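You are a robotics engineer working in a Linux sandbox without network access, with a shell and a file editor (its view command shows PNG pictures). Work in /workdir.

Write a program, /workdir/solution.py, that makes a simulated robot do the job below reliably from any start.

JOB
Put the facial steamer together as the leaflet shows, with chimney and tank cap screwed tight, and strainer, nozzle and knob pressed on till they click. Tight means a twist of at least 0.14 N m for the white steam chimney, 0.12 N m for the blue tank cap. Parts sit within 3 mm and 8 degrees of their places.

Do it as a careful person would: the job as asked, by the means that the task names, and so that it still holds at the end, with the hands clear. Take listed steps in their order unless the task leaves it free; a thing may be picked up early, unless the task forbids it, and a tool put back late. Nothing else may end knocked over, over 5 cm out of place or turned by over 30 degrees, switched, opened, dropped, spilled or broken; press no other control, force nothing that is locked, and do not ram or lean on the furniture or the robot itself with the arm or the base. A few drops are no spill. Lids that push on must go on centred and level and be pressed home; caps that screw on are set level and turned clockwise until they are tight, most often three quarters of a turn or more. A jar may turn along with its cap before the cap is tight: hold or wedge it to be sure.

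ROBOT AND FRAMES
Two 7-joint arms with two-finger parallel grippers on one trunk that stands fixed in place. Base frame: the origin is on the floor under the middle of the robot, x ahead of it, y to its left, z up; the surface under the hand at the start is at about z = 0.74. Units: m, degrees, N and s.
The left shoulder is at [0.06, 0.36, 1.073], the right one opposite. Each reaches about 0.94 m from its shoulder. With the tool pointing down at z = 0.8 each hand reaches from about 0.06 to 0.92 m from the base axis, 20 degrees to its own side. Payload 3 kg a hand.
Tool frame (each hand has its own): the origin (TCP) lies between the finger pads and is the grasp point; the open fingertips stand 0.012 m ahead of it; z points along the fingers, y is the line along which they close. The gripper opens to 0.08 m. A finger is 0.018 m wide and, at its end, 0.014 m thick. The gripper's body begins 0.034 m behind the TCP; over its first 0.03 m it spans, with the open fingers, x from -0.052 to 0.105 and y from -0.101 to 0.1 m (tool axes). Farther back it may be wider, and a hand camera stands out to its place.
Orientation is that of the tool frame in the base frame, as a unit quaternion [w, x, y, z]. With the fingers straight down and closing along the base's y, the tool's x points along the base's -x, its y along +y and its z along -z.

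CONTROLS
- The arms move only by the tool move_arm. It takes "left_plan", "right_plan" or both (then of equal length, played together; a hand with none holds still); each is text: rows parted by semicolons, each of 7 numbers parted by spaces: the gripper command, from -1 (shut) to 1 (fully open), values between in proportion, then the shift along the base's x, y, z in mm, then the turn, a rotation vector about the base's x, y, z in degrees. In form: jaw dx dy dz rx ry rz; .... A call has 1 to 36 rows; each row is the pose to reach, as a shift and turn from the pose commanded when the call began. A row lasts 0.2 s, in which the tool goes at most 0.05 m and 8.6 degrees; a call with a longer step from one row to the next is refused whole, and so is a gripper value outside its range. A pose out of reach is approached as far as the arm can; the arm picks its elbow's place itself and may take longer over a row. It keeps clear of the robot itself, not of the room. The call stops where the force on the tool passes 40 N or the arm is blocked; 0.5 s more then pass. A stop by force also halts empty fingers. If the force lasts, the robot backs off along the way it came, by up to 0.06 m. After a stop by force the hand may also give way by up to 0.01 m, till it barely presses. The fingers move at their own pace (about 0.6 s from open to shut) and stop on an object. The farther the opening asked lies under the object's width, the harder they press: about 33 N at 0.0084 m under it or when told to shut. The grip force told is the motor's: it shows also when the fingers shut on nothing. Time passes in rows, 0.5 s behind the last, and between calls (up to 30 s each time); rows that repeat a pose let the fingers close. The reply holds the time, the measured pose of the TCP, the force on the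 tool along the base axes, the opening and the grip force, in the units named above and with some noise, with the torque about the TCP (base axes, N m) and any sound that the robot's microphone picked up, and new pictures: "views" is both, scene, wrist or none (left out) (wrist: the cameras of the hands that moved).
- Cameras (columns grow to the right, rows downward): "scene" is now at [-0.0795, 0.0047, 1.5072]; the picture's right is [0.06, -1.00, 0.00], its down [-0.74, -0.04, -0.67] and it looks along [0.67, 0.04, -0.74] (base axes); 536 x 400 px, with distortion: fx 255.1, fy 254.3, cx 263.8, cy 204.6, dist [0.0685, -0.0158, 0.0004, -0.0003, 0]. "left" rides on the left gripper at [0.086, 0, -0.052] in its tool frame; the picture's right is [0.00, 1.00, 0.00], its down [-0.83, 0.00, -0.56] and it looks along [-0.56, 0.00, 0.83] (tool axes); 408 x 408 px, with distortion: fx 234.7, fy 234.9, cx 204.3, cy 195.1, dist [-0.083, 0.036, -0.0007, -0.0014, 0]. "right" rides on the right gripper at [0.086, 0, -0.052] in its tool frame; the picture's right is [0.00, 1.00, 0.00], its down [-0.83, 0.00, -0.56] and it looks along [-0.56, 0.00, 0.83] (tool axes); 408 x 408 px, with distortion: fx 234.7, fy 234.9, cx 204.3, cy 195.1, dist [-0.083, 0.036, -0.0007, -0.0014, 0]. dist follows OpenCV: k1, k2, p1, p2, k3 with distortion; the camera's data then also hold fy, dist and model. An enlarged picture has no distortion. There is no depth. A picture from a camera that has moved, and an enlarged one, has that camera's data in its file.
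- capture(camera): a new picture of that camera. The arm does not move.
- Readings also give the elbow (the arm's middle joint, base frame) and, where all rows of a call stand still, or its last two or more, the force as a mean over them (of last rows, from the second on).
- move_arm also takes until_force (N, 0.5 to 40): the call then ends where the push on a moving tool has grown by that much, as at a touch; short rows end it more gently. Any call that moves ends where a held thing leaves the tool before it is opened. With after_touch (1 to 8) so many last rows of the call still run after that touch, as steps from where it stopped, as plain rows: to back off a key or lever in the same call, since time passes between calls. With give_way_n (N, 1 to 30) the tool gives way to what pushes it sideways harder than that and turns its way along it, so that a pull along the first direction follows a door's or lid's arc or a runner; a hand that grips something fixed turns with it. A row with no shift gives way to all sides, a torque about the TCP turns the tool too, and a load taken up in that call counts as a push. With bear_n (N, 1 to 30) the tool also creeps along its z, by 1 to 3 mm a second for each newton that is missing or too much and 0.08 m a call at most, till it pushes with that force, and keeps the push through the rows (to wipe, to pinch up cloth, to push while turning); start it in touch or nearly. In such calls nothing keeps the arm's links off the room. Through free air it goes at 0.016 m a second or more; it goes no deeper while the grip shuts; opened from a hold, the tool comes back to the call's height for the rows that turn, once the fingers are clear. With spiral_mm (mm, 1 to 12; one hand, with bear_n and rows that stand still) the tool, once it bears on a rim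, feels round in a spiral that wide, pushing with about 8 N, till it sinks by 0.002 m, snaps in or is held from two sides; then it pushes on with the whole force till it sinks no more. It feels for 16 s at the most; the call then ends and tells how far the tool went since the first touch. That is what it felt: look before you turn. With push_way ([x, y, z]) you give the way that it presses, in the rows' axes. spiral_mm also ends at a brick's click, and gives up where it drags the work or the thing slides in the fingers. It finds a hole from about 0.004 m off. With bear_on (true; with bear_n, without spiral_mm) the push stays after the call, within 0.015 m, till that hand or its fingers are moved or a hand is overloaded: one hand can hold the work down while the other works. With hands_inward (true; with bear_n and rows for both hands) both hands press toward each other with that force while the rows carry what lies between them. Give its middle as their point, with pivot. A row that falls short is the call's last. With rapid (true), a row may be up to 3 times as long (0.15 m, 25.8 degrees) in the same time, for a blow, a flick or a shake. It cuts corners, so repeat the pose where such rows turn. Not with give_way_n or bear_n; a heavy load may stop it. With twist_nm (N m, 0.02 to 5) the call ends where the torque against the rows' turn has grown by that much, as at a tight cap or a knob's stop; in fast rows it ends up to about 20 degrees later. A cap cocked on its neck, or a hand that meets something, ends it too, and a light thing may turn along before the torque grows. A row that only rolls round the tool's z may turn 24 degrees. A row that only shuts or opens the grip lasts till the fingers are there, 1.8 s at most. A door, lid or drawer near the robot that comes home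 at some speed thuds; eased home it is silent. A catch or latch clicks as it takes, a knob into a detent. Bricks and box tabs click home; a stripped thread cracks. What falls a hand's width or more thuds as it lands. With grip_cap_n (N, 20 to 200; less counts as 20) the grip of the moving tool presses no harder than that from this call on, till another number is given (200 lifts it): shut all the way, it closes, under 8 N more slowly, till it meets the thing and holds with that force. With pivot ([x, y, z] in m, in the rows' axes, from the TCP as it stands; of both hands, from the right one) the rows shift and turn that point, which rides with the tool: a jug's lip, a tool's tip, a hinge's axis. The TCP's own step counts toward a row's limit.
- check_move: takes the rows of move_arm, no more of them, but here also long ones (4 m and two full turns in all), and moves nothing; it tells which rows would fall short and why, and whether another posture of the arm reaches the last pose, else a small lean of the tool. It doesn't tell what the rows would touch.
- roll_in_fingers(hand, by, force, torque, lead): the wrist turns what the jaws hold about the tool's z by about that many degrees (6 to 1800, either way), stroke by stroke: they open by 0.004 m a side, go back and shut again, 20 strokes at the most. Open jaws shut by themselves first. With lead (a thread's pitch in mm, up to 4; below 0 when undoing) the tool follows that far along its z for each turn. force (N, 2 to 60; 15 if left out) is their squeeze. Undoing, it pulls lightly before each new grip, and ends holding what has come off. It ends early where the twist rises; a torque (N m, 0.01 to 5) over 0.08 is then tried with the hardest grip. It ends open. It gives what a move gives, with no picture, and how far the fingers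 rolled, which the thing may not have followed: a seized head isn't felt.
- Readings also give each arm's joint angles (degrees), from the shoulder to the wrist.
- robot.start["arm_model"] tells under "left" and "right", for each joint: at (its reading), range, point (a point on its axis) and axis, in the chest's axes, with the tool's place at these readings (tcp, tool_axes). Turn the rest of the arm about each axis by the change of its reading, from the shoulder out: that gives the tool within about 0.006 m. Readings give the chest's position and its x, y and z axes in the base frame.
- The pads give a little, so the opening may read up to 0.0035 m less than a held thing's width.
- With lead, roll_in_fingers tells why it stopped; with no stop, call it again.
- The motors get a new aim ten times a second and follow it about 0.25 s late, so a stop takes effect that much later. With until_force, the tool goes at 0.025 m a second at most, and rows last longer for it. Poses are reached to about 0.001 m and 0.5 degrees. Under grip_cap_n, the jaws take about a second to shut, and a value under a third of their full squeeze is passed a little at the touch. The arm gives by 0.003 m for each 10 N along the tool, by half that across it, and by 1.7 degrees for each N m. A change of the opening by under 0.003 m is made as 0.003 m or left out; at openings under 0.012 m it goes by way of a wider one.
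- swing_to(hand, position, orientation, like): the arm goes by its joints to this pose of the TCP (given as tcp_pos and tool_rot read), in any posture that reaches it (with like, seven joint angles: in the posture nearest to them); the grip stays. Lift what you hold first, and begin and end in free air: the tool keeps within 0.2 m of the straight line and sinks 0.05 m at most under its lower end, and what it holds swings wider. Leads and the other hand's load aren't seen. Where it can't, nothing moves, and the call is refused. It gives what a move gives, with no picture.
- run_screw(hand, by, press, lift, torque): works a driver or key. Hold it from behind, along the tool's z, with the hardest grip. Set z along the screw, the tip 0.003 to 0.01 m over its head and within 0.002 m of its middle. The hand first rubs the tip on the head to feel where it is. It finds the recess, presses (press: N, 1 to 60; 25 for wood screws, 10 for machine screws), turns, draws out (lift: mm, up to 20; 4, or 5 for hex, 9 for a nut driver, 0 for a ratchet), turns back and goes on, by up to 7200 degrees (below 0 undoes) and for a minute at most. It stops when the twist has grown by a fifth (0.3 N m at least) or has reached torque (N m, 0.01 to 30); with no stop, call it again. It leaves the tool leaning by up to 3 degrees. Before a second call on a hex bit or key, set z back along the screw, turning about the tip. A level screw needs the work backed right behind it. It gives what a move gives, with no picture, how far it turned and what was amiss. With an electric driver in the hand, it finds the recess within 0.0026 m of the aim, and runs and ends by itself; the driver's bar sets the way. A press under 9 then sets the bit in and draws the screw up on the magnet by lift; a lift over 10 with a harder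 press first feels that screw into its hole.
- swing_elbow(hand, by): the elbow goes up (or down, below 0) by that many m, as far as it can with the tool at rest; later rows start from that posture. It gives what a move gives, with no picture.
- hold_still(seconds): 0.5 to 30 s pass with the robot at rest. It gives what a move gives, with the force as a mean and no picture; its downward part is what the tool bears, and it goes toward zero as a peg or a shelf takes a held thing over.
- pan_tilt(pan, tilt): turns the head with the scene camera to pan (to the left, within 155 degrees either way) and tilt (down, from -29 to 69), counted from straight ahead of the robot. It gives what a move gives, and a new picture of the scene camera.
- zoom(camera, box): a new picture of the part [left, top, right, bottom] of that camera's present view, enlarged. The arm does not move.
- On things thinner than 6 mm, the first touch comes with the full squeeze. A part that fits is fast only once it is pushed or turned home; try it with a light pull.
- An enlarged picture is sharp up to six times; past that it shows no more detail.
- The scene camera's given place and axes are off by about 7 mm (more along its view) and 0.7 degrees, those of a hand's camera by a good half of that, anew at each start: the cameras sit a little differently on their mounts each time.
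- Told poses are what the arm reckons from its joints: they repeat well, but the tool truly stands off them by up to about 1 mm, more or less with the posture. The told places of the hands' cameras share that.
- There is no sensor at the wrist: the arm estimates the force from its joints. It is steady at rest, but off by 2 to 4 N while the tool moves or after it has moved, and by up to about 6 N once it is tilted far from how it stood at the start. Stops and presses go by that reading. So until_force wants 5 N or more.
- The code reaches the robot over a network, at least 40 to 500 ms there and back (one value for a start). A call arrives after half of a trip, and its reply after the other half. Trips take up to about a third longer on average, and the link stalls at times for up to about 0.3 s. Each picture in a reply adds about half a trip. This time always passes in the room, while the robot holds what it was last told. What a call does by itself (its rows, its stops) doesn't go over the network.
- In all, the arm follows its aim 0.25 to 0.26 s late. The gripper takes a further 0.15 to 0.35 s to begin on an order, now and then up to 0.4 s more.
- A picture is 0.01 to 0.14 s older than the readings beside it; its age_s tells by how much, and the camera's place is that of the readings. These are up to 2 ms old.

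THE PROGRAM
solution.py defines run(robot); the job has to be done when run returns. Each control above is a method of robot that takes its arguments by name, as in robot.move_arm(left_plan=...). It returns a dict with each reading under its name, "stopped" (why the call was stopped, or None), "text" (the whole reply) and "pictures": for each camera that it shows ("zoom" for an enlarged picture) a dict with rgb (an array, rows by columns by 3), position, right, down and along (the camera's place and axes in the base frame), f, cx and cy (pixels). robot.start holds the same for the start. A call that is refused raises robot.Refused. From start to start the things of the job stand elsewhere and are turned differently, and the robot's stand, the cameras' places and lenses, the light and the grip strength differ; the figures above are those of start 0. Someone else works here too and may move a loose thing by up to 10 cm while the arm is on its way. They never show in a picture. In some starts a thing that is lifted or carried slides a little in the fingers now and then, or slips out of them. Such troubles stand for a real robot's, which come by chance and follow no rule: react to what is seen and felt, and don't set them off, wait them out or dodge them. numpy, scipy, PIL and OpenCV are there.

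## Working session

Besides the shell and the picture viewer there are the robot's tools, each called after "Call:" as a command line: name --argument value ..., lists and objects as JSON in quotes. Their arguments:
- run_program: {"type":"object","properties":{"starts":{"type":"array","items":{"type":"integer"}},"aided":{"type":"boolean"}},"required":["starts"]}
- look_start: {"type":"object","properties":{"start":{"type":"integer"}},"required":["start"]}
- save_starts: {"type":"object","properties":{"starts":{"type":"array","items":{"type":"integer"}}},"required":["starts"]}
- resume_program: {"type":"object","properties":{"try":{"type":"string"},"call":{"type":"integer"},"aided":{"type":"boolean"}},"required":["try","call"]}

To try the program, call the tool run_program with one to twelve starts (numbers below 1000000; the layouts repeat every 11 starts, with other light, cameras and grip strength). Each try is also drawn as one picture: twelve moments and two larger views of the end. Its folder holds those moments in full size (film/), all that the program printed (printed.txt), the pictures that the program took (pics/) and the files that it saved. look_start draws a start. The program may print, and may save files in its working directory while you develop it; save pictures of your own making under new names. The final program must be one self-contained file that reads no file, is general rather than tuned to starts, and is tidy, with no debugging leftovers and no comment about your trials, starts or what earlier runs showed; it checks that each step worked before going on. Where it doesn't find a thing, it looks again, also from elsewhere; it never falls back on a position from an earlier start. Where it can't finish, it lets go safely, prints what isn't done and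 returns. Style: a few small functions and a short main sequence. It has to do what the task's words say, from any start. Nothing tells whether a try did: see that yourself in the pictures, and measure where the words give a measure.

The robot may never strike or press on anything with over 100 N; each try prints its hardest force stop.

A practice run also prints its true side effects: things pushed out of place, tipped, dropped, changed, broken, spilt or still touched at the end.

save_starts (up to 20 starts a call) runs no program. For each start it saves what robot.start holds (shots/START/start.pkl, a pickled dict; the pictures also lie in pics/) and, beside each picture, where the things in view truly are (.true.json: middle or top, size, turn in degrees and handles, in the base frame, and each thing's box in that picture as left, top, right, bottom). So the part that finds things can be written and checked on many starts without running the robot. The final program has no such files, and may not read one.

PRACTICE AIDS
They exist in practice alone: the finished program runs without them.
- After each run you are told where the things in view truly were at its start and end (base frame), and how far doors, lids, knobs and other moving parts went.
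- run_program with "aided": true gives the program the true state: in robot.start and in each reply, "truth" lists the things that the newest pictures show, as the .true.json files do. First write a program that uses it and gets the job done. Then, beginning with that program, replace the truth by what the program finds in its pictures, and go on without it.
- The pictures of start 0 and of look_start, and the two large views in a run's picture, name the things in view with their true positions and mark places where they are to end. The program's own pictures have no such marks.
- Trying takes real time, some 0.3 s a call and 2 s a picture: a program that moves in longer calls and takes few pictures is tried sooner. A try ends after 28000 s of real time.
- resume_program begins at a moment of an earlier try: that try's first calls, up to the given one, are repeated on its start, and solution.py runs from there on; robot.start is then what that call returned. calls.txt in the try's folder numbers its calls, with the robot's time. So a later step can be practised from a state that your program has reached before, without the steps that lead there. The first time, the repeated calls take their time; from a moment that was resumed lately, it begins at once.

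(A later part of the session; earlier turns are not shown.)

```bash
cd /workdir && ls && wc -l src/*.py && cat runs/013_start22/out.txt | cut -c1-200 | head -400
```

```text
__pycache__
build.sh
dev
lib0.py
mont.py
old
pics
runs
shots
solution.py
src
start0
  249 src/a_geometry.py
  108 src/b_models.py
  107 src/c_vision.py
  101 src/d_search.py
  128 src/e_arm.py
  228 src/f_plan.py
   48 src/g_bench.py
   43 src/h_travel.py
  123 src/i_find.py
  217 src/j_handle.py
 1352 total
  0    0s BEARINGS
 10   18s      fit 0 calibrate pads pic [0] 0.86 moved [ -3.6  13.4 -15.6] [-0.  0.  0.]
 10   18s      fit 1 calibrate pads pic [0] 0.59 moved [-0.4 -0.   0.3] [-0. -0.  0.]
 12   21s      fit 2 calibrate pads pic [1] 0.76 moved [ -3.4   8.9 -14.3] [ 0.  0. -0.]
 12   21s      fit 3 calibrate pads pic [1] 0.52 moved [-0.4 -0.   0.3] [ 0.  0. -0.]
 45   79s      fit 6 locate_base base0 pic [17] 0.54 moved [24.4  0.5  1.8] [0.2 0.5 0.2]
 45   79s    found hood 15  [784. 329. 790.] t0 0.72 | [936. 474. 788.] t41 0.41 
 45   79s    found chimney 15  [747. 198. 797.] t0 0.80 | [ 932. -595.  798.] t40 0.30 
 45   79s    found tank 15  [ 751. -132.  795.] t0 0.63 | [ 751. -132.  780.] t179 0.64 
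 45   79s    found nozzle 15  [569. 270. 768.] t0 0.76 | [567. 270. 764.] t170 0.53 
 45   79s    found filter 15  [520. 452. 771.] t0 0.80 | [532. 463. 755.] t85 0.48 
 45   79s    found boiler 15  [403. 331. 760.] t174 0.64 | [401. 330. 765.] t0 0.61 
 45   79s    found ring 15  [519.  28. 755.] t0 0.72 | [519.  29. 755.] t180 0.72 
 45   79s    found vial 15  [ 623. -136.  777.] t0 0.65 | [ 622. -136.  774.] t178 0.58 
 45   79s    found cup 15  [ 631. -396.  766.] t23 0.64 | [ 631. -396.  765.] t162 0.64 
 45   79s    found cap 15  [ 595. -267.  762.] t0 0.66 | [ 595. -268.  762.] t180 0.53 
 45   79s    found basket 15  [471. 158. 758.] t79 0.79 | [473. 158. 755.] t180 0.55 
 45   79s    found strainer 15  [ 512. -317.  758.] t77 0.53 | [510. 416. 761.] t84 0.43 
 50  120s    found strainer 2  [ 512. -315.  761.] t84 0.51 | [ 504. -309.  765.] t0 0.29 
 50  120s    found stone 15  [506. 260. 767.] t180 0.81 | [506. 260. 767.] t0 0.81 
 50  120s    found knob 15  [ 485. -133.  755.] t26 0.63 | [ 485. -133.  754.] t158 0.54 
 50  120s    stock [637.4   8.2 794.8] t0 yaw 0.1 [] cpu 75
Setback: no grasp reaches the steel boiler cup
 50  120s BEARINGS
 86  193s      fit 128 locate_base base0 pic [34] 0.55 moved [-0.1  0.4 -0. ] [0.3 0.4 0.1]
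 86  193s    found boiler 15  [402. 332. 763.] t174 0.63 | [401. 330. 766.] t0 0.61 
 86  193s    found strainer 15  [ 511. -317.  758.] t77 0.55 | [ 509. -314.  753.] t93 0.51 
 91  226s    found strainer 2  [ 512. -315.  761.] t84 0.54 | [ 503. -309.  766.] t0 0.30 
 91  226s    stock [637.4   8.6 794.8] t0 yaw 0.2 [] cpu 108
Setback: no grasp reaches the steel boiler cup
 91  226s BEARINGS
128  305s      fit 181 locate_base base0 pic [51] 0.52 moved [-0.3  0.1 -0.3] [ 0.1  0.1 -0.8]
128  305s    found strainer 15  [ 513. -316.  762.] t84 0.58 | [ 510. -312.  751.] t86 0.46 
133  337s    found strainer 2  [ 512. -315.  761.] t84 0.53 | [ 507. -314.  765.] t26 0.31 
133  337s    stock [637.2   8.7 794.5] t0 yaw -0.6 [] cpu 141
Setback: no grasp reaches the steel boiler cup
133  337s BEARINGS
169  405s      fit 226 locate_base base0 pic [68] 0.64 moved [-0.9  0.2  0.5] [-0.  -0.   0.6]
169  405s    found vial 15  [ 623. -136.  777.] t0 0.59 | [ 623. -136.  774.] t173 0.56 
174  425s    found vial 2  [ 623. -135.  777.] t0 0.60 | [ 624. -134.  770.] t177 0.50 
174  425s    found strainer 15  [ 511. -317.  761.] t84 0.56 | [ 507. -310.  762.] t84 0.37 
178  438s    found strainer 2  [ 512. -315.  762.] t84 0.51 | [ 504. -314.  761.] t20 0.31 
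178  438s    stock [636.2   8.9 795. ] t0 yaw 0.0 [] cpu 165
Setback: no grasp reaches the steel boiler cup
178  438s BEARINGS
214  505s      fit 287 locate_base base0 pic [87] 0.55 moved [ 0.9 -0.3 -0.3] [0.4 0.3 0. ]
214  505s    found boiler 15  [400. 330. 766.] t180 0.59 | [400. 330. 766.] t0 0.59 
218  530s    found boiler 2  [403. 332. 766.] t0 0.57 | [403. 332. 764.] t180 0.55 
218  530s    found strainer 15  [ 511. -317.  761.] t84 0.51 | [ 509. -314.  753.] t90 0.48 
223  545s    found strainer 2  [ 512. -315.  761.] t84 0.53 | [ 508. -308.  766.] t0 0.29 
223  545s    stock [637.2   8.4 794.7] t0 yaw 0.0 [] cpu 198
223  545s PICK boiler [403.1 332.3 741.4] t0 r lean-0 z51 w44 tilt0 gap12 fall0 cost0.6 cpu 201
225  560s      fit 349 look boiler pic 92 0.77 [401.7 333.  740.2] t0 moved 2.0
227  564s      fit 351 look boiler pic 93 0.81 [401.9 332.9 740.4] t0 moved 0.2
230  569s      width 42.6 held
232  573s      fit 352 look_in_hand boiler pic [94] 0.82 moved [-0.6 -0.7 -0.3] [-0.1  0.2  0. ]
232  573s      fit 353 locate_base base0 pic [94] 0.84 moved [-1.3  1.7 -1.6] [ 0.4 -0.2 -0.5]
232  573s PUT boiler seat [652.4  57.1 768.5] t0 r lean-0 z51 w44 tilt1 gap12 fall0 cost0.0 tool [652.7  57.3 819.8]
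233  577s       move_arm r {'until_force': 8} [653.6  57.7 819.4] F [-0.7, 0.8, 1.6] T -0.42 w 42.6 j7 -14.6 stopped in row 18 (right hand): TOUCH []
237  582s      fit 354 locate_base base0 pic [95] 0.88 moved [ 0.2  0.2 -0.1] [ 0.3 -0.1 -0. ]
237  582s      fit 355 inspect boiler pic [95] 0.81 moved [ 0.1 -0.1  0.3] [-0.1 -0.4 -0. ]
237  582s SEATED boiler height 0.3
237  582s PICK filter [519.5 451.8 740. ] t0 l lean-0 z60 w14 tilt0 gap12 fall0 cost0.5 cpu 204
240  594s      fit 357 look filter pic 96 0.86 [520.1 453.6 740.4] t0 moved 2.0
242  597s      fit 359 look filter pic 97 0.87 [519.9 453.6 740.6] t0 moved 0.3
245  602s      width 13.1 held
247  607s      fit 360 look_in_hand filter pic [98] 0.59 moved [-1.1  1.6 -9.1] [ 5.6  3.2 -0. ]
247  607s      fit 361 locate_base base1 pic [98] 0.73 moved [ 0.4 -0.4  1. ] [-0.4  0.2  0.7]
249  610s      fit 362 look_in_hand filter pic [99] 0.54 moved [ 2.  -3.9  1.3] [-10.   -4.7   0.1]
249  610s      fit 363 locate_base base1 pic [99] 0.78 moved [-0.1 -0.  -0.2] [-0.3  0.4 -0.1]
249  610s PUT filter seat [652.3  56.8 771.9] t0 l lean5 z68 w14 tilt4 gap12 fall0 cost0.0 tool [652.8  56.7 840.3]
250  614s       move_arm l {'until_force': 8} [653.2  56.1 875.9] F [-0.1, 0.2, 3.1] T 0.07 w 13.1 j7 -27.7 stopped in row 12 (left hand): TOUCH []
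251  628s       move_arm l {'bear_n': 10, 'spiral_mm': 4, 'push_way': [0, 0, -1]} [650.2  55.2 831.6] F [1.7, -1.0, 1.8] T 0.01 w 13.1 j7 -24.5 stopped in row 3 (left hand): it sank and bears again, o
255  632s      fit 364 locate_base base1 pic [100] 0.75 moved [-0.3 -0.2 -0.1] [-0.2  0.1  0.2]
255  632s      fit 365 inspect filter pic [100] 0.81 moved [-0.3 -0.8  1.9] [ 0.2 -0.1 -0. ]
255  632s SEATED filter height 1.9
255  632s PICK ring [519.   28.8 750.9] t0 l lean-0 z14 w5 tilt0 gap12 fall0 cost0.4 cpu 208
257  637s      fit 367 look ring pic 101 0.92 [519.1  28.5 749.3] t0 moved 1.6
259  640s      fit 369 look ring pic 102 0.90 [518.9  28.8 749.5] t0 moved 0.4
262  645s      width 4.5 held
264  648s      fit 370 look_in_hand ring pic [103] 0.88 moved [-0.2  0.1 -0.1] [-0.6 -0.4 -0.1]
264  648s      fit 371 locate_base base2 pic [103] 0.75 moved [ 0.7 -0.4  0.2] [ 0.2 -0.3  0.1]
264  648s PUT ring seat [652.5  56.4 806.2] t0 l lean0 z14 w5 tilt1 gap-2 fall10 cost6.3 tool [646.3  79.7 830.4]
269  655s      fit 372 locate_base base2 pic [104] 0.69 moved [ 1.  -1.  -0.4] [0.9 0.1 0.1]
269  655s      fit 373 inspect ring pic [104] 0.82 moved [-0.1  0.1  0.2] [-1.7 -1.3 -0. ]
269  655s SEATED ring height 0.2
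269  655s PICK chimney [747.2 198.2 750. ] t0 l lean-0 z76 w42 tilt0 gap12 fall0 cost0.1 cpu 211
271  660s      fit 375 look chimney pic 105 0.85 [747.7 199.1 749. ] t0 moved 1.5
273  663s      fit 377 look chimney pic 106 0.86 [747.4 199.4 749. ] t0 moved 0.4
276  669s      width 41.3 held
278  672s      fit 378 look_in_hand chimney pic [107] 0.85 moved [-0.   0.   0.2] [ 0.3 -0.1  0. ]
278  672s      fit 379 locate_base base3 pic [107] 0.85 moved [-1.2  0.8  0.3] [-0.4 -0.2 -0.3]
278  672s PUT chimney seat [652.5  56.2 798.3] t0 l lean0 z76 w42 tilt1 gap12 fall0 cost0.0 tool [652.3  56.8 874.1]
279  675s       move_arm l {'until_force': 8} [652.6  57.1 874.4] F [0.5, 0.5, 2.0] T 0.08 w 41.3 j7 25.0 stopped in row 13 (left hand): TOUCH []
283  680s      fit 380 locate_base base3 pic [108] 0.91 moved [ 0.3 -0.5 -0. ] [-0.4 -0.1  0. ]
283  680s      fit 381 inspect chimney pic [108] 0.83 moved [0.1 0.  4.8] [-0.  0. -0.]
283  680s SEATED chimney height 4.8
285  683s      fit 382 locate_base base3 pic [109] 0.91 moved [0.8 1.  0. ] [-0.3 -0.2 -0. ]
287  694s       roll_in_fingers l {'by': 120, 'force': 30, 'torque': 0.28, 'lead': 3} [653.5  57.  873.6] F [0.8, 0.1, 2.3] T 0.03 w 63.4 j7 -27.6  ['fingers rolled: 120.0', 'strokes: 2']
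289  706s       roll_in_fingers l {'by': 120, 'force': 30, 'torque': 0.28, 'lead': 3} [653.1  57.1 872.7] F [0.8, -1.3, 1.8] T -0.01 w 63.4 j7 -27.3  ['fingers rolled: 120.0', 'strokes: 2']
291  718s       roll_in_fingers l {'by': 120, 'force': 30, 'torque': 0.28, 'lead': 3} [653.5  56.8 871.7] F [1.0, -0.8, 1.6] T 0.08 w 63.7 j7 -27.3  ['fingers rolled: 120.0', 'strokes: 2']
293  730s       roll_in_fingers l {'by': 120, 'force': 30, 'torque': 0.28, 'lead': 3} [653.3  57.  871. ] F [0.3, -0.2, 1.2] T 0.07 w 63.4 j7 -26.9  ['fingers rolled: 120.0', 'strokes: 2']
295  751s       roll_in_fingers l {'by': 120, 'force': 30, 'torque': 0.28, 'lead': 3} [653.4  56.5 870.3] F [-0.2, 0.4, 0.6] T -0.07 w 62.4 j7 -1.7 the twist at the wrist rose to the torque asked for 
299  756s      fit 383 locate_base base3 pic [110] 0.27 moved [-16.3   4.3   2.1] [-0.2 -0.3 -8.3]
Setback: the steamer's base is not where it was
299  756s BEARINGS
335  822s      fit 384 locate_base base3 pic [125] 0.53 moved [-9.8  2.8  0.9] [  0.3   0.4 -13.6]
335  822s    found strainer 15  [ 511. -317.  757.] t82 0.55 | [ 509. -313.  754.] t91 0.52 
340  857s    found strainer 2  [ 512. -316.  761.] t84 0.54 | [ 504. -308.  766.] t0 0.28 
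340  857s    stock [628.   12.4 794.7] t0 yaw -13.3 [('chimney', 'seated')] cpu 247
342  867s      fit 423 locate_base base3 pic [128] 0.88 moved [-2.1  1.3 -1. ] [ 0.1  0.  -0.7]
344  883s       roll_in_fingers r {'by': 120, 'force': 30, 'torque': 0.28, 'lead': 3} [653.5  55.2 873.5] F [-1.1, 0.6, 0.9] T -0.21 w 63.0 j7 -35.9 the twist at the wrist rose to the torque asked for
348  887s      fit 424 locate_base base3 pic [129] 0.90 moved [-1.5  0.9 -0.2] [ 0.1  0.2 -2.2]
348  887s      fit 425 inspect chimney pic [129] 0.78 moved [-0.1  0.1  0.1] [-0.  -0.2 -0. ]
348  887s SEATED chimney height 0.1
348  887s PICK basket [484.1 158.  755.6] t79 r lean-36 z30 w35 tilt43 gap12 fall0 cost1.3 cpu 250
350  896s      fit 427 look basket pic 130 0.83 [484.1 158.4 754.2] t79 moved 1.5
352  899s      fit 429 look basket pic 131 0.78 [484.1 158.4 753.7] t79 moved 0.6
355  904s      width 33.9 held
357  911s      fit 430 look_in_hand basket pic [132] 0.78 moved [-0.6 -0.6 -0.7] [-0.2 -0.3 -0. ]
357  911s      fit 431 locate_base base4 pic [132] 0.83 moved [ 0.1  1.4 -0.4] [ 0.1  0.  -0.7]
357  911s PUT basket seat [653.5  56.2 870.8] t0 r lean-36 z31 w35 tilt36 gap12 fall1 cost0.9 tool [650.7  54.6 902.9]
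358  915s       move_arm r {'until_force': 8} [650.6  54.2 903.6] F [-1.8, -0.4, 2.9] T -0.25 w 33.9 j7 18.9 stopped in row 12 (right hand): TOUCH []
362  919s      fit 432 locate_base base4 pic [133] 0.90 moved [ 0.4 -0.5  0.2] [0.3 0.1 0.6]
362  919s      fit 433 inspect basket pic [133] 0.87 moved [0.1 0.2 0.1] [ 0.2 -0.4 -0. ]
362  919s SEATED basket height 0.1
362  919s PICK stone [505.9 260.2 784. ] t180 r lean-0 z37 w20 tilt0 gap12 fall0 cost0.4 cpu 256
364  929s      fit 435 look stone pic 134 0.91 [505.  260.8 749.3] t0 moved 1.1
366  932s      fit 437 look stone pic 135 0.91 [505.1 260.7 748.7] t0 moved 0.5
369  937s      width 18.9 held
371  941s      fit 438 look_in_hand stone pic [136] 0.90 moved [0.5 0.5 0.6] [0.1 0.4 0. ]
371  941s      fit 439 locate_base base5 pic [136] 0.83 moved [-0.5 -0.5  0.1] [ 0. -0.  0.]
371  941s PUT stone seat [652.9  55.8 874. ] t0 r lean-0 z36 w20 tilt0 gap12 fall1 cost0.2 tool [652.3  55.4 911.1]
372  944s       move_arm r {'until_force': 8} [652.6  54.5 911.2] F [1.0, -2.2, 2.4] T -0.18 w 18.9 j7 -6.4 stopped in row 13 (right hand): TOUCH []
376  949s      fit 440 locate_base base5 pic [137] 0.84 moved [0.2 0.  0.1] [-0.1  0.1 -0.1]
376  949s      fit 441 inspect stone pic [137] 0.86 moved [-0.  -0.3  0.7] [ 0.2 -0.  -0. ]
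376  949s SEATED stone height 0.7
376  949s PICK nozzle [569.4 270.1 749.2] t0 l lean-0 z28 w44 tilt0 gap12 fall0 cost0.5 cpu 259
379  964s      fit 443 look nozzle pic 138 0.87 [568.8 272.1 748.8] t0 moved 2.2
381  967s      fit 445 look nozzle pic 139 0.84 [569.1 272.2 748.8] t0 moved 0.3
384  972s      width 42.9 held
386  976s      fit 446 look_in_hand nozzle pic [140] 0.81 moved [-0.4 -0.  -0.1] [0.1 0.3 0. ]
386  976s      fit 447 locate_base base6 pic [140] 0.86 moved [1.  0.2 0.1] [0.3 0.2 0.8]
386  976s PUT nozzle seat [653.8  56.1 881.3] t0 l lean0 z28 w44 tilt0 gap12 fall1 cost0.3 tool [654.3  56.  910.2]
387  979s       move_arm l {'until_force': 8} [654.7  55.7 908.4] F [0.1, -0.3, 3.8] T 0.16 w 42.9 j7 -104.4 stopped in row 12 (left hand): TOUCH []
391  984s      fit 448 locate_base base6 pic [141] 0.88 moved [-0.1  0.2  0. ] [ 0.3  0.1 -0. ]
391  984s      fit 449 inspect nozzle pic [141] 0.88 moved [ 0.3 -0.3  0.6] [-0.2 -0.2 -0. ]
391  984s SEATED nozzle height 0.6
393  988s      fit 450 locate_base base6 pic [142] 0.88 moved [ 0.3 -0.1  0.2] [0.3 0.1 0. ]
394  991s       move_arm l {'until_force': 30} [654.4  56.5 927.2] F [2.6, -0.6, 3.9] T 0.11 w 0.0 j7 -104.9 stopped in row 14 (left hand): TOUCH ['heard: snap']
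395  993s PICK tank [ 750.8 -132.2  750.2] t0 r lean-0 z66 w50 tilt0 gap12 fall0 cost0.7 cpu 263
398 1007s      fit 452 look tank pic 143 0.75 [ 751.  -130.8  749.2] t0 moved 1.7
400 1010s      fit 454 look tank pic 144 0.76 [ 751.1 -130.6  748.9] t0 moved 0.4
403 1016s      width 49.6 held
405 1020s      fit 455 look_in_hand tank pic [145] 0.65 moved [ 0.4  0.3 -0.8] [ 0.  -0.3 -0.4]
405 1020s      fit 456 locate_base base7 pic [145] 0.74 moved [-0.1 -2.  -0.2] [ 0.3  0.1 -0.5]
405 1020s PUT tank seat [634.2 -48.7 772.9] t0 r lean0 z67 w50 tilt1 gap12 fall0 cost0.0 tool [634.  -49.4 839.7]
406 1024s       move_arm r {'until_force': 8} [635.8 -49.  840.3] F [0.1, -0.6, 3.8] T -0.14 w 49.6 j7 -36.1 stopped in row 12 (right hand): TOUCH []
410 1028s      fit 457 locate_base base7 pic [146] 0.86 moved [0.2 0.1 0.1] [0.1 0.1 0. ]
410 1028s      fit 458 inspect tank pic [146] 0.69 moved [ 0.3 -0.4  0.5] [-0.3 -0.3 -0. ]
410 1028s SEATED tank height 0.5
410 1028s PICK strainer [ 511.2 -298.5  759. ] t84 r lean-48 z37 w27 tilt36 gap12 fall0 cost1.6 cpu 267
412 1037s      fit 460 look strainer pic 147 0.78 [ 512.3 -298.6  759.1] t84 moved 1.1
414 1041s      fit 462 look strainer pic 148 0.81 [ 512.4 -299.   758.7] t84 moved 0.5
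417 1046s      width 25.6 held
420 1057s      fit 463 look_in_hand strainer pic [149] 0.83 moved [-0.  -0.1  0.2] [-0.3  0.3 -0.1]
420 1057s      fit 464 locate_base base8 pic [149] 0.64 moved [-0.3 -0.4 -0.8] [-0.2  0.2  0.3]
420 1057s PUT strainer seat [634.3 -48.9 837.3] t0 r lean-48 z37 w27 tilt48 gap12 fall1 cost1.2 tool [637.  -53.3 875.1]
421 1061s       move_arm r {'until_force': 8} [637.3 -52.3 876.3] F [0.1, -0.1, 4.1] T -0.04 w 25.6 j7 -117.5 stopped in row 13 (right hand): TOUCH []
425 1065s      fit 465 locate_base base8 pic [150] 0.60 moved [-0.2  1.   0.1] [-0.9  0.  -0.4]
425 1065s      fit 466 inspect strainer pic [150] 0.82 moved [ 0.3 -0.4  0.7] [-0.6 -1.1  0. ]
425 1065s SEATED strainer height 0.7
427 1071s      fit 467 locate_base base8 pic [151] 0.70 moved [ 0.9 -0.4  0.3] [ 0.2  0.1 -0. ]
428 1075s       move_arm r {'until_force': 30} [635.6 -47.4 882.4] F [3.1, 1.2, 1.9] T -0.16 w 0.0 j7 -81.6 stopped in row 14 (right hand): TOUCH ['heard: snap']
429 1077s PICK cap [ 595.3 -267.1  748.7] t0 r lean-0 z21 w36 tilt0 gap12 fall0 cost0.2 cpu 272
431 1082s      fit 469 look cap pic 152 0.82 [ 594. -267.  749.] t0 moved 1.3
433 1085s      fit 471 look cap pic 153 0.86 [ 594.1 -267.   748.8] t0 moved 0.2
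436 1091s      width 35.2 held
438 1094s      fit 472 look_in_hand cap pic [154] 0.79 moved [ 0.4 -0.3  0.2] [ 0.5 -0.4  0. ]
438 1094s      fit 473 locate_base base9 pic [154] 0.67 moved [0.3 0.3 0.3] [-0.2  0.1  0.1]
438 1094s PUT cap seat [634.9 -48.7 854.1] t0 r lean0 z21 w36 tilt1 gap12 fall0 cost0.0 tool [634.5 -48.3 875. ]
439 1098s       move_arm r {'until_force': 8} [635.5 -47.8 874.2] F [-2.1, -0.3, 0.9] T -0.22 w 35.2 j7 -81.3 stopped in row 12 (right hand): TOUCH []
443 1102s      fit 474 locate_base base9 pic [155] 0.77 moved [-0.2 -0.2  0.1] [ 0.2  0.1 -0.1]
443 1102s      fit 475 inspect cap pic [155] 0.76 moved [ 0.  -0.3  4.4] [0.7 0.6 0. ]
443 1102s SEATED cap height 4.4
445 1105s      fit 476 locate_base base9 pic [156] 0.70 moved [ 0.2 -0.  -0.3] [ 0.1  0.1 -0.1]
447 1116s       roll_in_fingers r {'by': 90, 'force': 30, 'torque': 0.24, 'lead': 3} [635.  -47.6 874. ] F [-0.8, 0.5, 2.9] T -0.14 w 54.1 j7 2.8  ['fingers rolled: 90.0', 'strokes: 2']
449 1127s       roll_in_fingers r {'by': 90, 'force': 30, 'torque': 0.24, 'lead': 3} [634.5 -49.1 873.7] F [-0.7, -1.5, 0.7] T -0.3 w 54.1 j7 3.2  ['fingers rolled: 90.0', 'strokes: 2']
451 1138s       roll_in_fingers r {'by': 90, 'force': 30, 'torque': 0.24, 'lead': 3} [635.  -49.2 872.7] F [-1.1, 0.6, 0.8] T -0.25 w 54.1 j7 3.6  ['fingers rolled: 90.0', 'strokes: 2']
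453 1149s       roll_in_fingers r {'by': 90, 'force': 30, 'torque': 0.24, 'lead': 3} [634.8 -48.7 871.9] F [-2.7, 0.0, 1.2] T -0.17 w 54.1 j7 3.2  ['fingers rolled: 90.0', 'strokes: 2']
455 1160s       roll_in_fingers r {'by': 90, 'force': 30, 'torque': 0.24, 'lead': 3} [634.  -49.2 871.4] F [0.8, -1.2, 2.2] T -0.24 w 54.1 j7 3.7  ['fingers rolled: 90.0', 'strokes: 2']
457 1170s       roll_in_fingers r {'by': 90, 'force': 30, 'torque': 0.24, 'lead': 3} [634.4 -49.6 870.3] F [-0.9, 0.9, 2.2] T -0.21 w 54.1 j7 3.8  ['fingers rolled: 90.0', 'strokes: 2']
459 1187s       roll_in_fingers r {'by': 90, 'force': 30, 'torque': 0.24, 'lead': 3} [634.9 -48.  870.8] F [3.0, -1.6, 1.7] T -0.2 w 53.4 j7 -65.7 the twist at the wrist rose to the torque asked for [
463 1191s      fit 477 locate_base base9 pic [157] 0.81 moved [-0.1 -0.   0.3] [ 0.1 -0.   0.1]
463 1191s      fit 478 inspect cap pic [157] 0.79 moved [-0.1  0.4 -0.3] [0.7 0.5 0. ]
463 1191s SEATED cap height -0.3
463 1191s PICK knob [ 487.8 -130.9  747. ] t27 l lean-24 z19 w28 tilt7 gap12 fall0 cost0.7 cpu 277
467 1208s      fit 480 look knob pic 158 0.87 [ 488.5 -132.   746. ] t27 moved 3.7
469 1212s      fit 482 look knob pic 159 0.84 [ 488.2 -132.3  745.9] t27 moved 0.5
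472 1217s      width 26.9 held
474 1224s      fit 483 look_in_hand knob pic [160] 0.89 moved [-0.2 -0.  -0.2] [ 1.   1.1 -0.2]
474 1224s      fit 484 locate_base base10 pic [160] 0.63 moved [ 0.8  0.3 -0.4] [-0.4 -0.3  1. ]
474 1224s PUT knob seat [567.2 -40.3 795. ] t1 l lean-25 z20 w28 tilt26 gap12 fall0 cost0.3 tool [564.4 -39.3 814.5]
475 1227s       move_arm l {'until_force': 8} [564.5 -39.1 814.2] F [0.0, 1.9, 3.3] T -0.11 w 26.9 j7 27.7 stopped in row 9 (left hand): TOUCH []
479 1231s      fit 485 locate_base base10 pic [161] 0.75 moved [-0.5  0.3 -0.1] [-0.7 -0.3 -0.2]
479 1231s      fit 486 inspect knob pic [161] 0.89 moved [ 0.4 -0.2  0.8] [-0.3 -0.7  0. ]
479 1231s SEATED knob height 0.8
481 1235s      fit 487 locate_base base10 pic [162] 0.75 moved [ 0.   0.6 -0.3] [-0.7 -0.3 -0.1]
482 1239s       move_arm l {'until_force': 30} [564.3 -39.5 825.5] F [-1.6, 0.8, 5.5] T -0.12 w 0.0 j7 25.5 stopped in row 13 (left hand): TOUCH ['heard: snap']
483 1240s PICK cup [ 629.  -388.7  745.9] t23 r lean-24 z34 w32 tilt6 gap12 fall0 cost0.6 cpu 282
486 1252s      fit 489 look cup pic 163 0.88 [ 636.1 -389.9  744.7] t19 moved 7.3
488 1255s      fit 491 look cup pic 164 0.87 [ 636.3 -389.9  744.5] t19 moved 0.3
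491 1260s      width 31.4 held
493 1265s      fit 492 look_in_hand cup pic [165] 0.71 moved [-1.6  0.   1.5] [-3.4  4.7  0.4]
493 1265s      fit 493 locate_base base11 pic [165] 0.65 moved [-0.9  0.4  0.9] [ 0.2 -0.7 -0.5]
493 1265s PUT cup seat [583.5  14.3 779.4] t1 r lean-29 z32 w32 tilt30 gap8 fall3 cost1.6 tool [582.5  13.5 814.6]
494 1268s       move_arm r {'until_force': 8} [582.   13.  824.9] F [-0.4, -0.3, 1.2] T -0.14 w 31.4 j7 93.4 stopped in row 8 (right hand): TOUCH []
495 1272s       move_arm r {'bear_n': 10, 'spiral_mm': 4, 'push_way': [0, 0, -1]} [579.2  12.  815.2] F [0.3, -1.3, 2.8] T -0.29 w 31.4 j7 94.6 stopped in row 3 (right hand): it sank and bears again, 
499 1276s      fit 494 locate_base base11 pic [166] 0.69 moved [ 0.4 -0.1 -0.5] [ 0.3 -0.5  0.2]
499 1276s      fit 495 inspect cup pic [166] 0.79 moved [0.3 0.6 2.3] [0.2 0.4 0. ]
499 1276s SEATED cup height 2.3
499 1276s PICK vial [ 623.1 -137.   749.5] t0 r lean-24 z53 w17 tilt24 gap12 fall0 cost1.2 cpu 285
501 1284s      fit 497 look vial pic 167 0.81 [ 623.  -134.9  748.7] t0 moved 2.2
503 1288s      fit 499 look vial pic 168 0.77 [ 623.3 -135.1  748.5] t0 moved 0.4
506 1293s      width 16.0 held
508 1297s      fit 500 look_in_hand vial pic [169] 0.72 moved [ 1.7  0.3 -0.9] [-0.1 -0.3 -0. ]
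508 1297s      fit 501 locate_base base12 pic [169] 0.76 moved [-2.3  0.2 -0.6] [ 0.3 -0.3 -0.8]
508 1297s PUT vial seat [604.4  97.4 779.1] t0 r lean-24 z54 w17 tilt24 gap12 fall0 cost1.7 tool [601.4  96.6 832.7]
509 1300s       move_arm r {'until_force': 8} [602.1  96.3 832.7] F [-1.9, -0.3, 3.1] T -0.31 w 16.0 j7 66.4 stopped in row 10 (right hand): TOUCH []
513 1304s      fit 502 locate_base base12 pic [170] 0.80 moved [ 0.1 -0.2  0.3] [ 0.2 -0.3  0.1]
513 1304s      fit 503 inspect vial pic [170] 0.82 moved [-0.4 -0.4  0.5] [-0.   0.3  0. ]
513 1304s SEATED vial height 0.5
513 1304s PICK hood [784.1 329.4 748.9] t0 l lean-0 z78 w3 tilt0 gap12 fall0 cost0.7 cpu 288
516 1319s      fit 505 look hood pic 171 0.85 [785.6 330.8 749.1] t1 moved 2.1
518 1322s      fit 507 look hood pic 172 0.80 [785.3 331.1 749.3] t1 moved 0.4
521 1327s      width 3.2 held
523 1330s      fit 508 look_in_hand hood pic [173] 0.76 moved [0.3 0.5 0.3] [-0.4 -0.1  0.3]
523 1330s      fit 509 locate_base base13 pic [173] 0.72 moved [ 2.1 -1.6  1.6] [-0.3 -0.   1.1]
523 1330s PUT hood seat [654.9  54.8 890.4] t0 l lean-0 z78 w3 tilt0 gap12 fall0 cost0.0 tool [628.8  97.9 968.2]
524 1335s       move_arm l {'until_force': 8} [628.7  98.  967.3] F [0.2, -1.3, 1.6] T -0.04 w 3.5 j7 54.6 stopped in row 15 (left hand): TOUCH []
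528 1339s      fit 510 locate_base base13 pic [174] 0.69 moved [ 0.1  0.4 -0.6] [-0.4 -0.1 -0.1]
528 1339s      fit 511 inspect hood pic [174] 0.80 moved [ 0.2 -0.5  0.2] [-0.1  0.   0. ]
528 1339s SEATED hood height 0.2
The steamer is assembled.
533 1351s END cpu 291 pics 175
```

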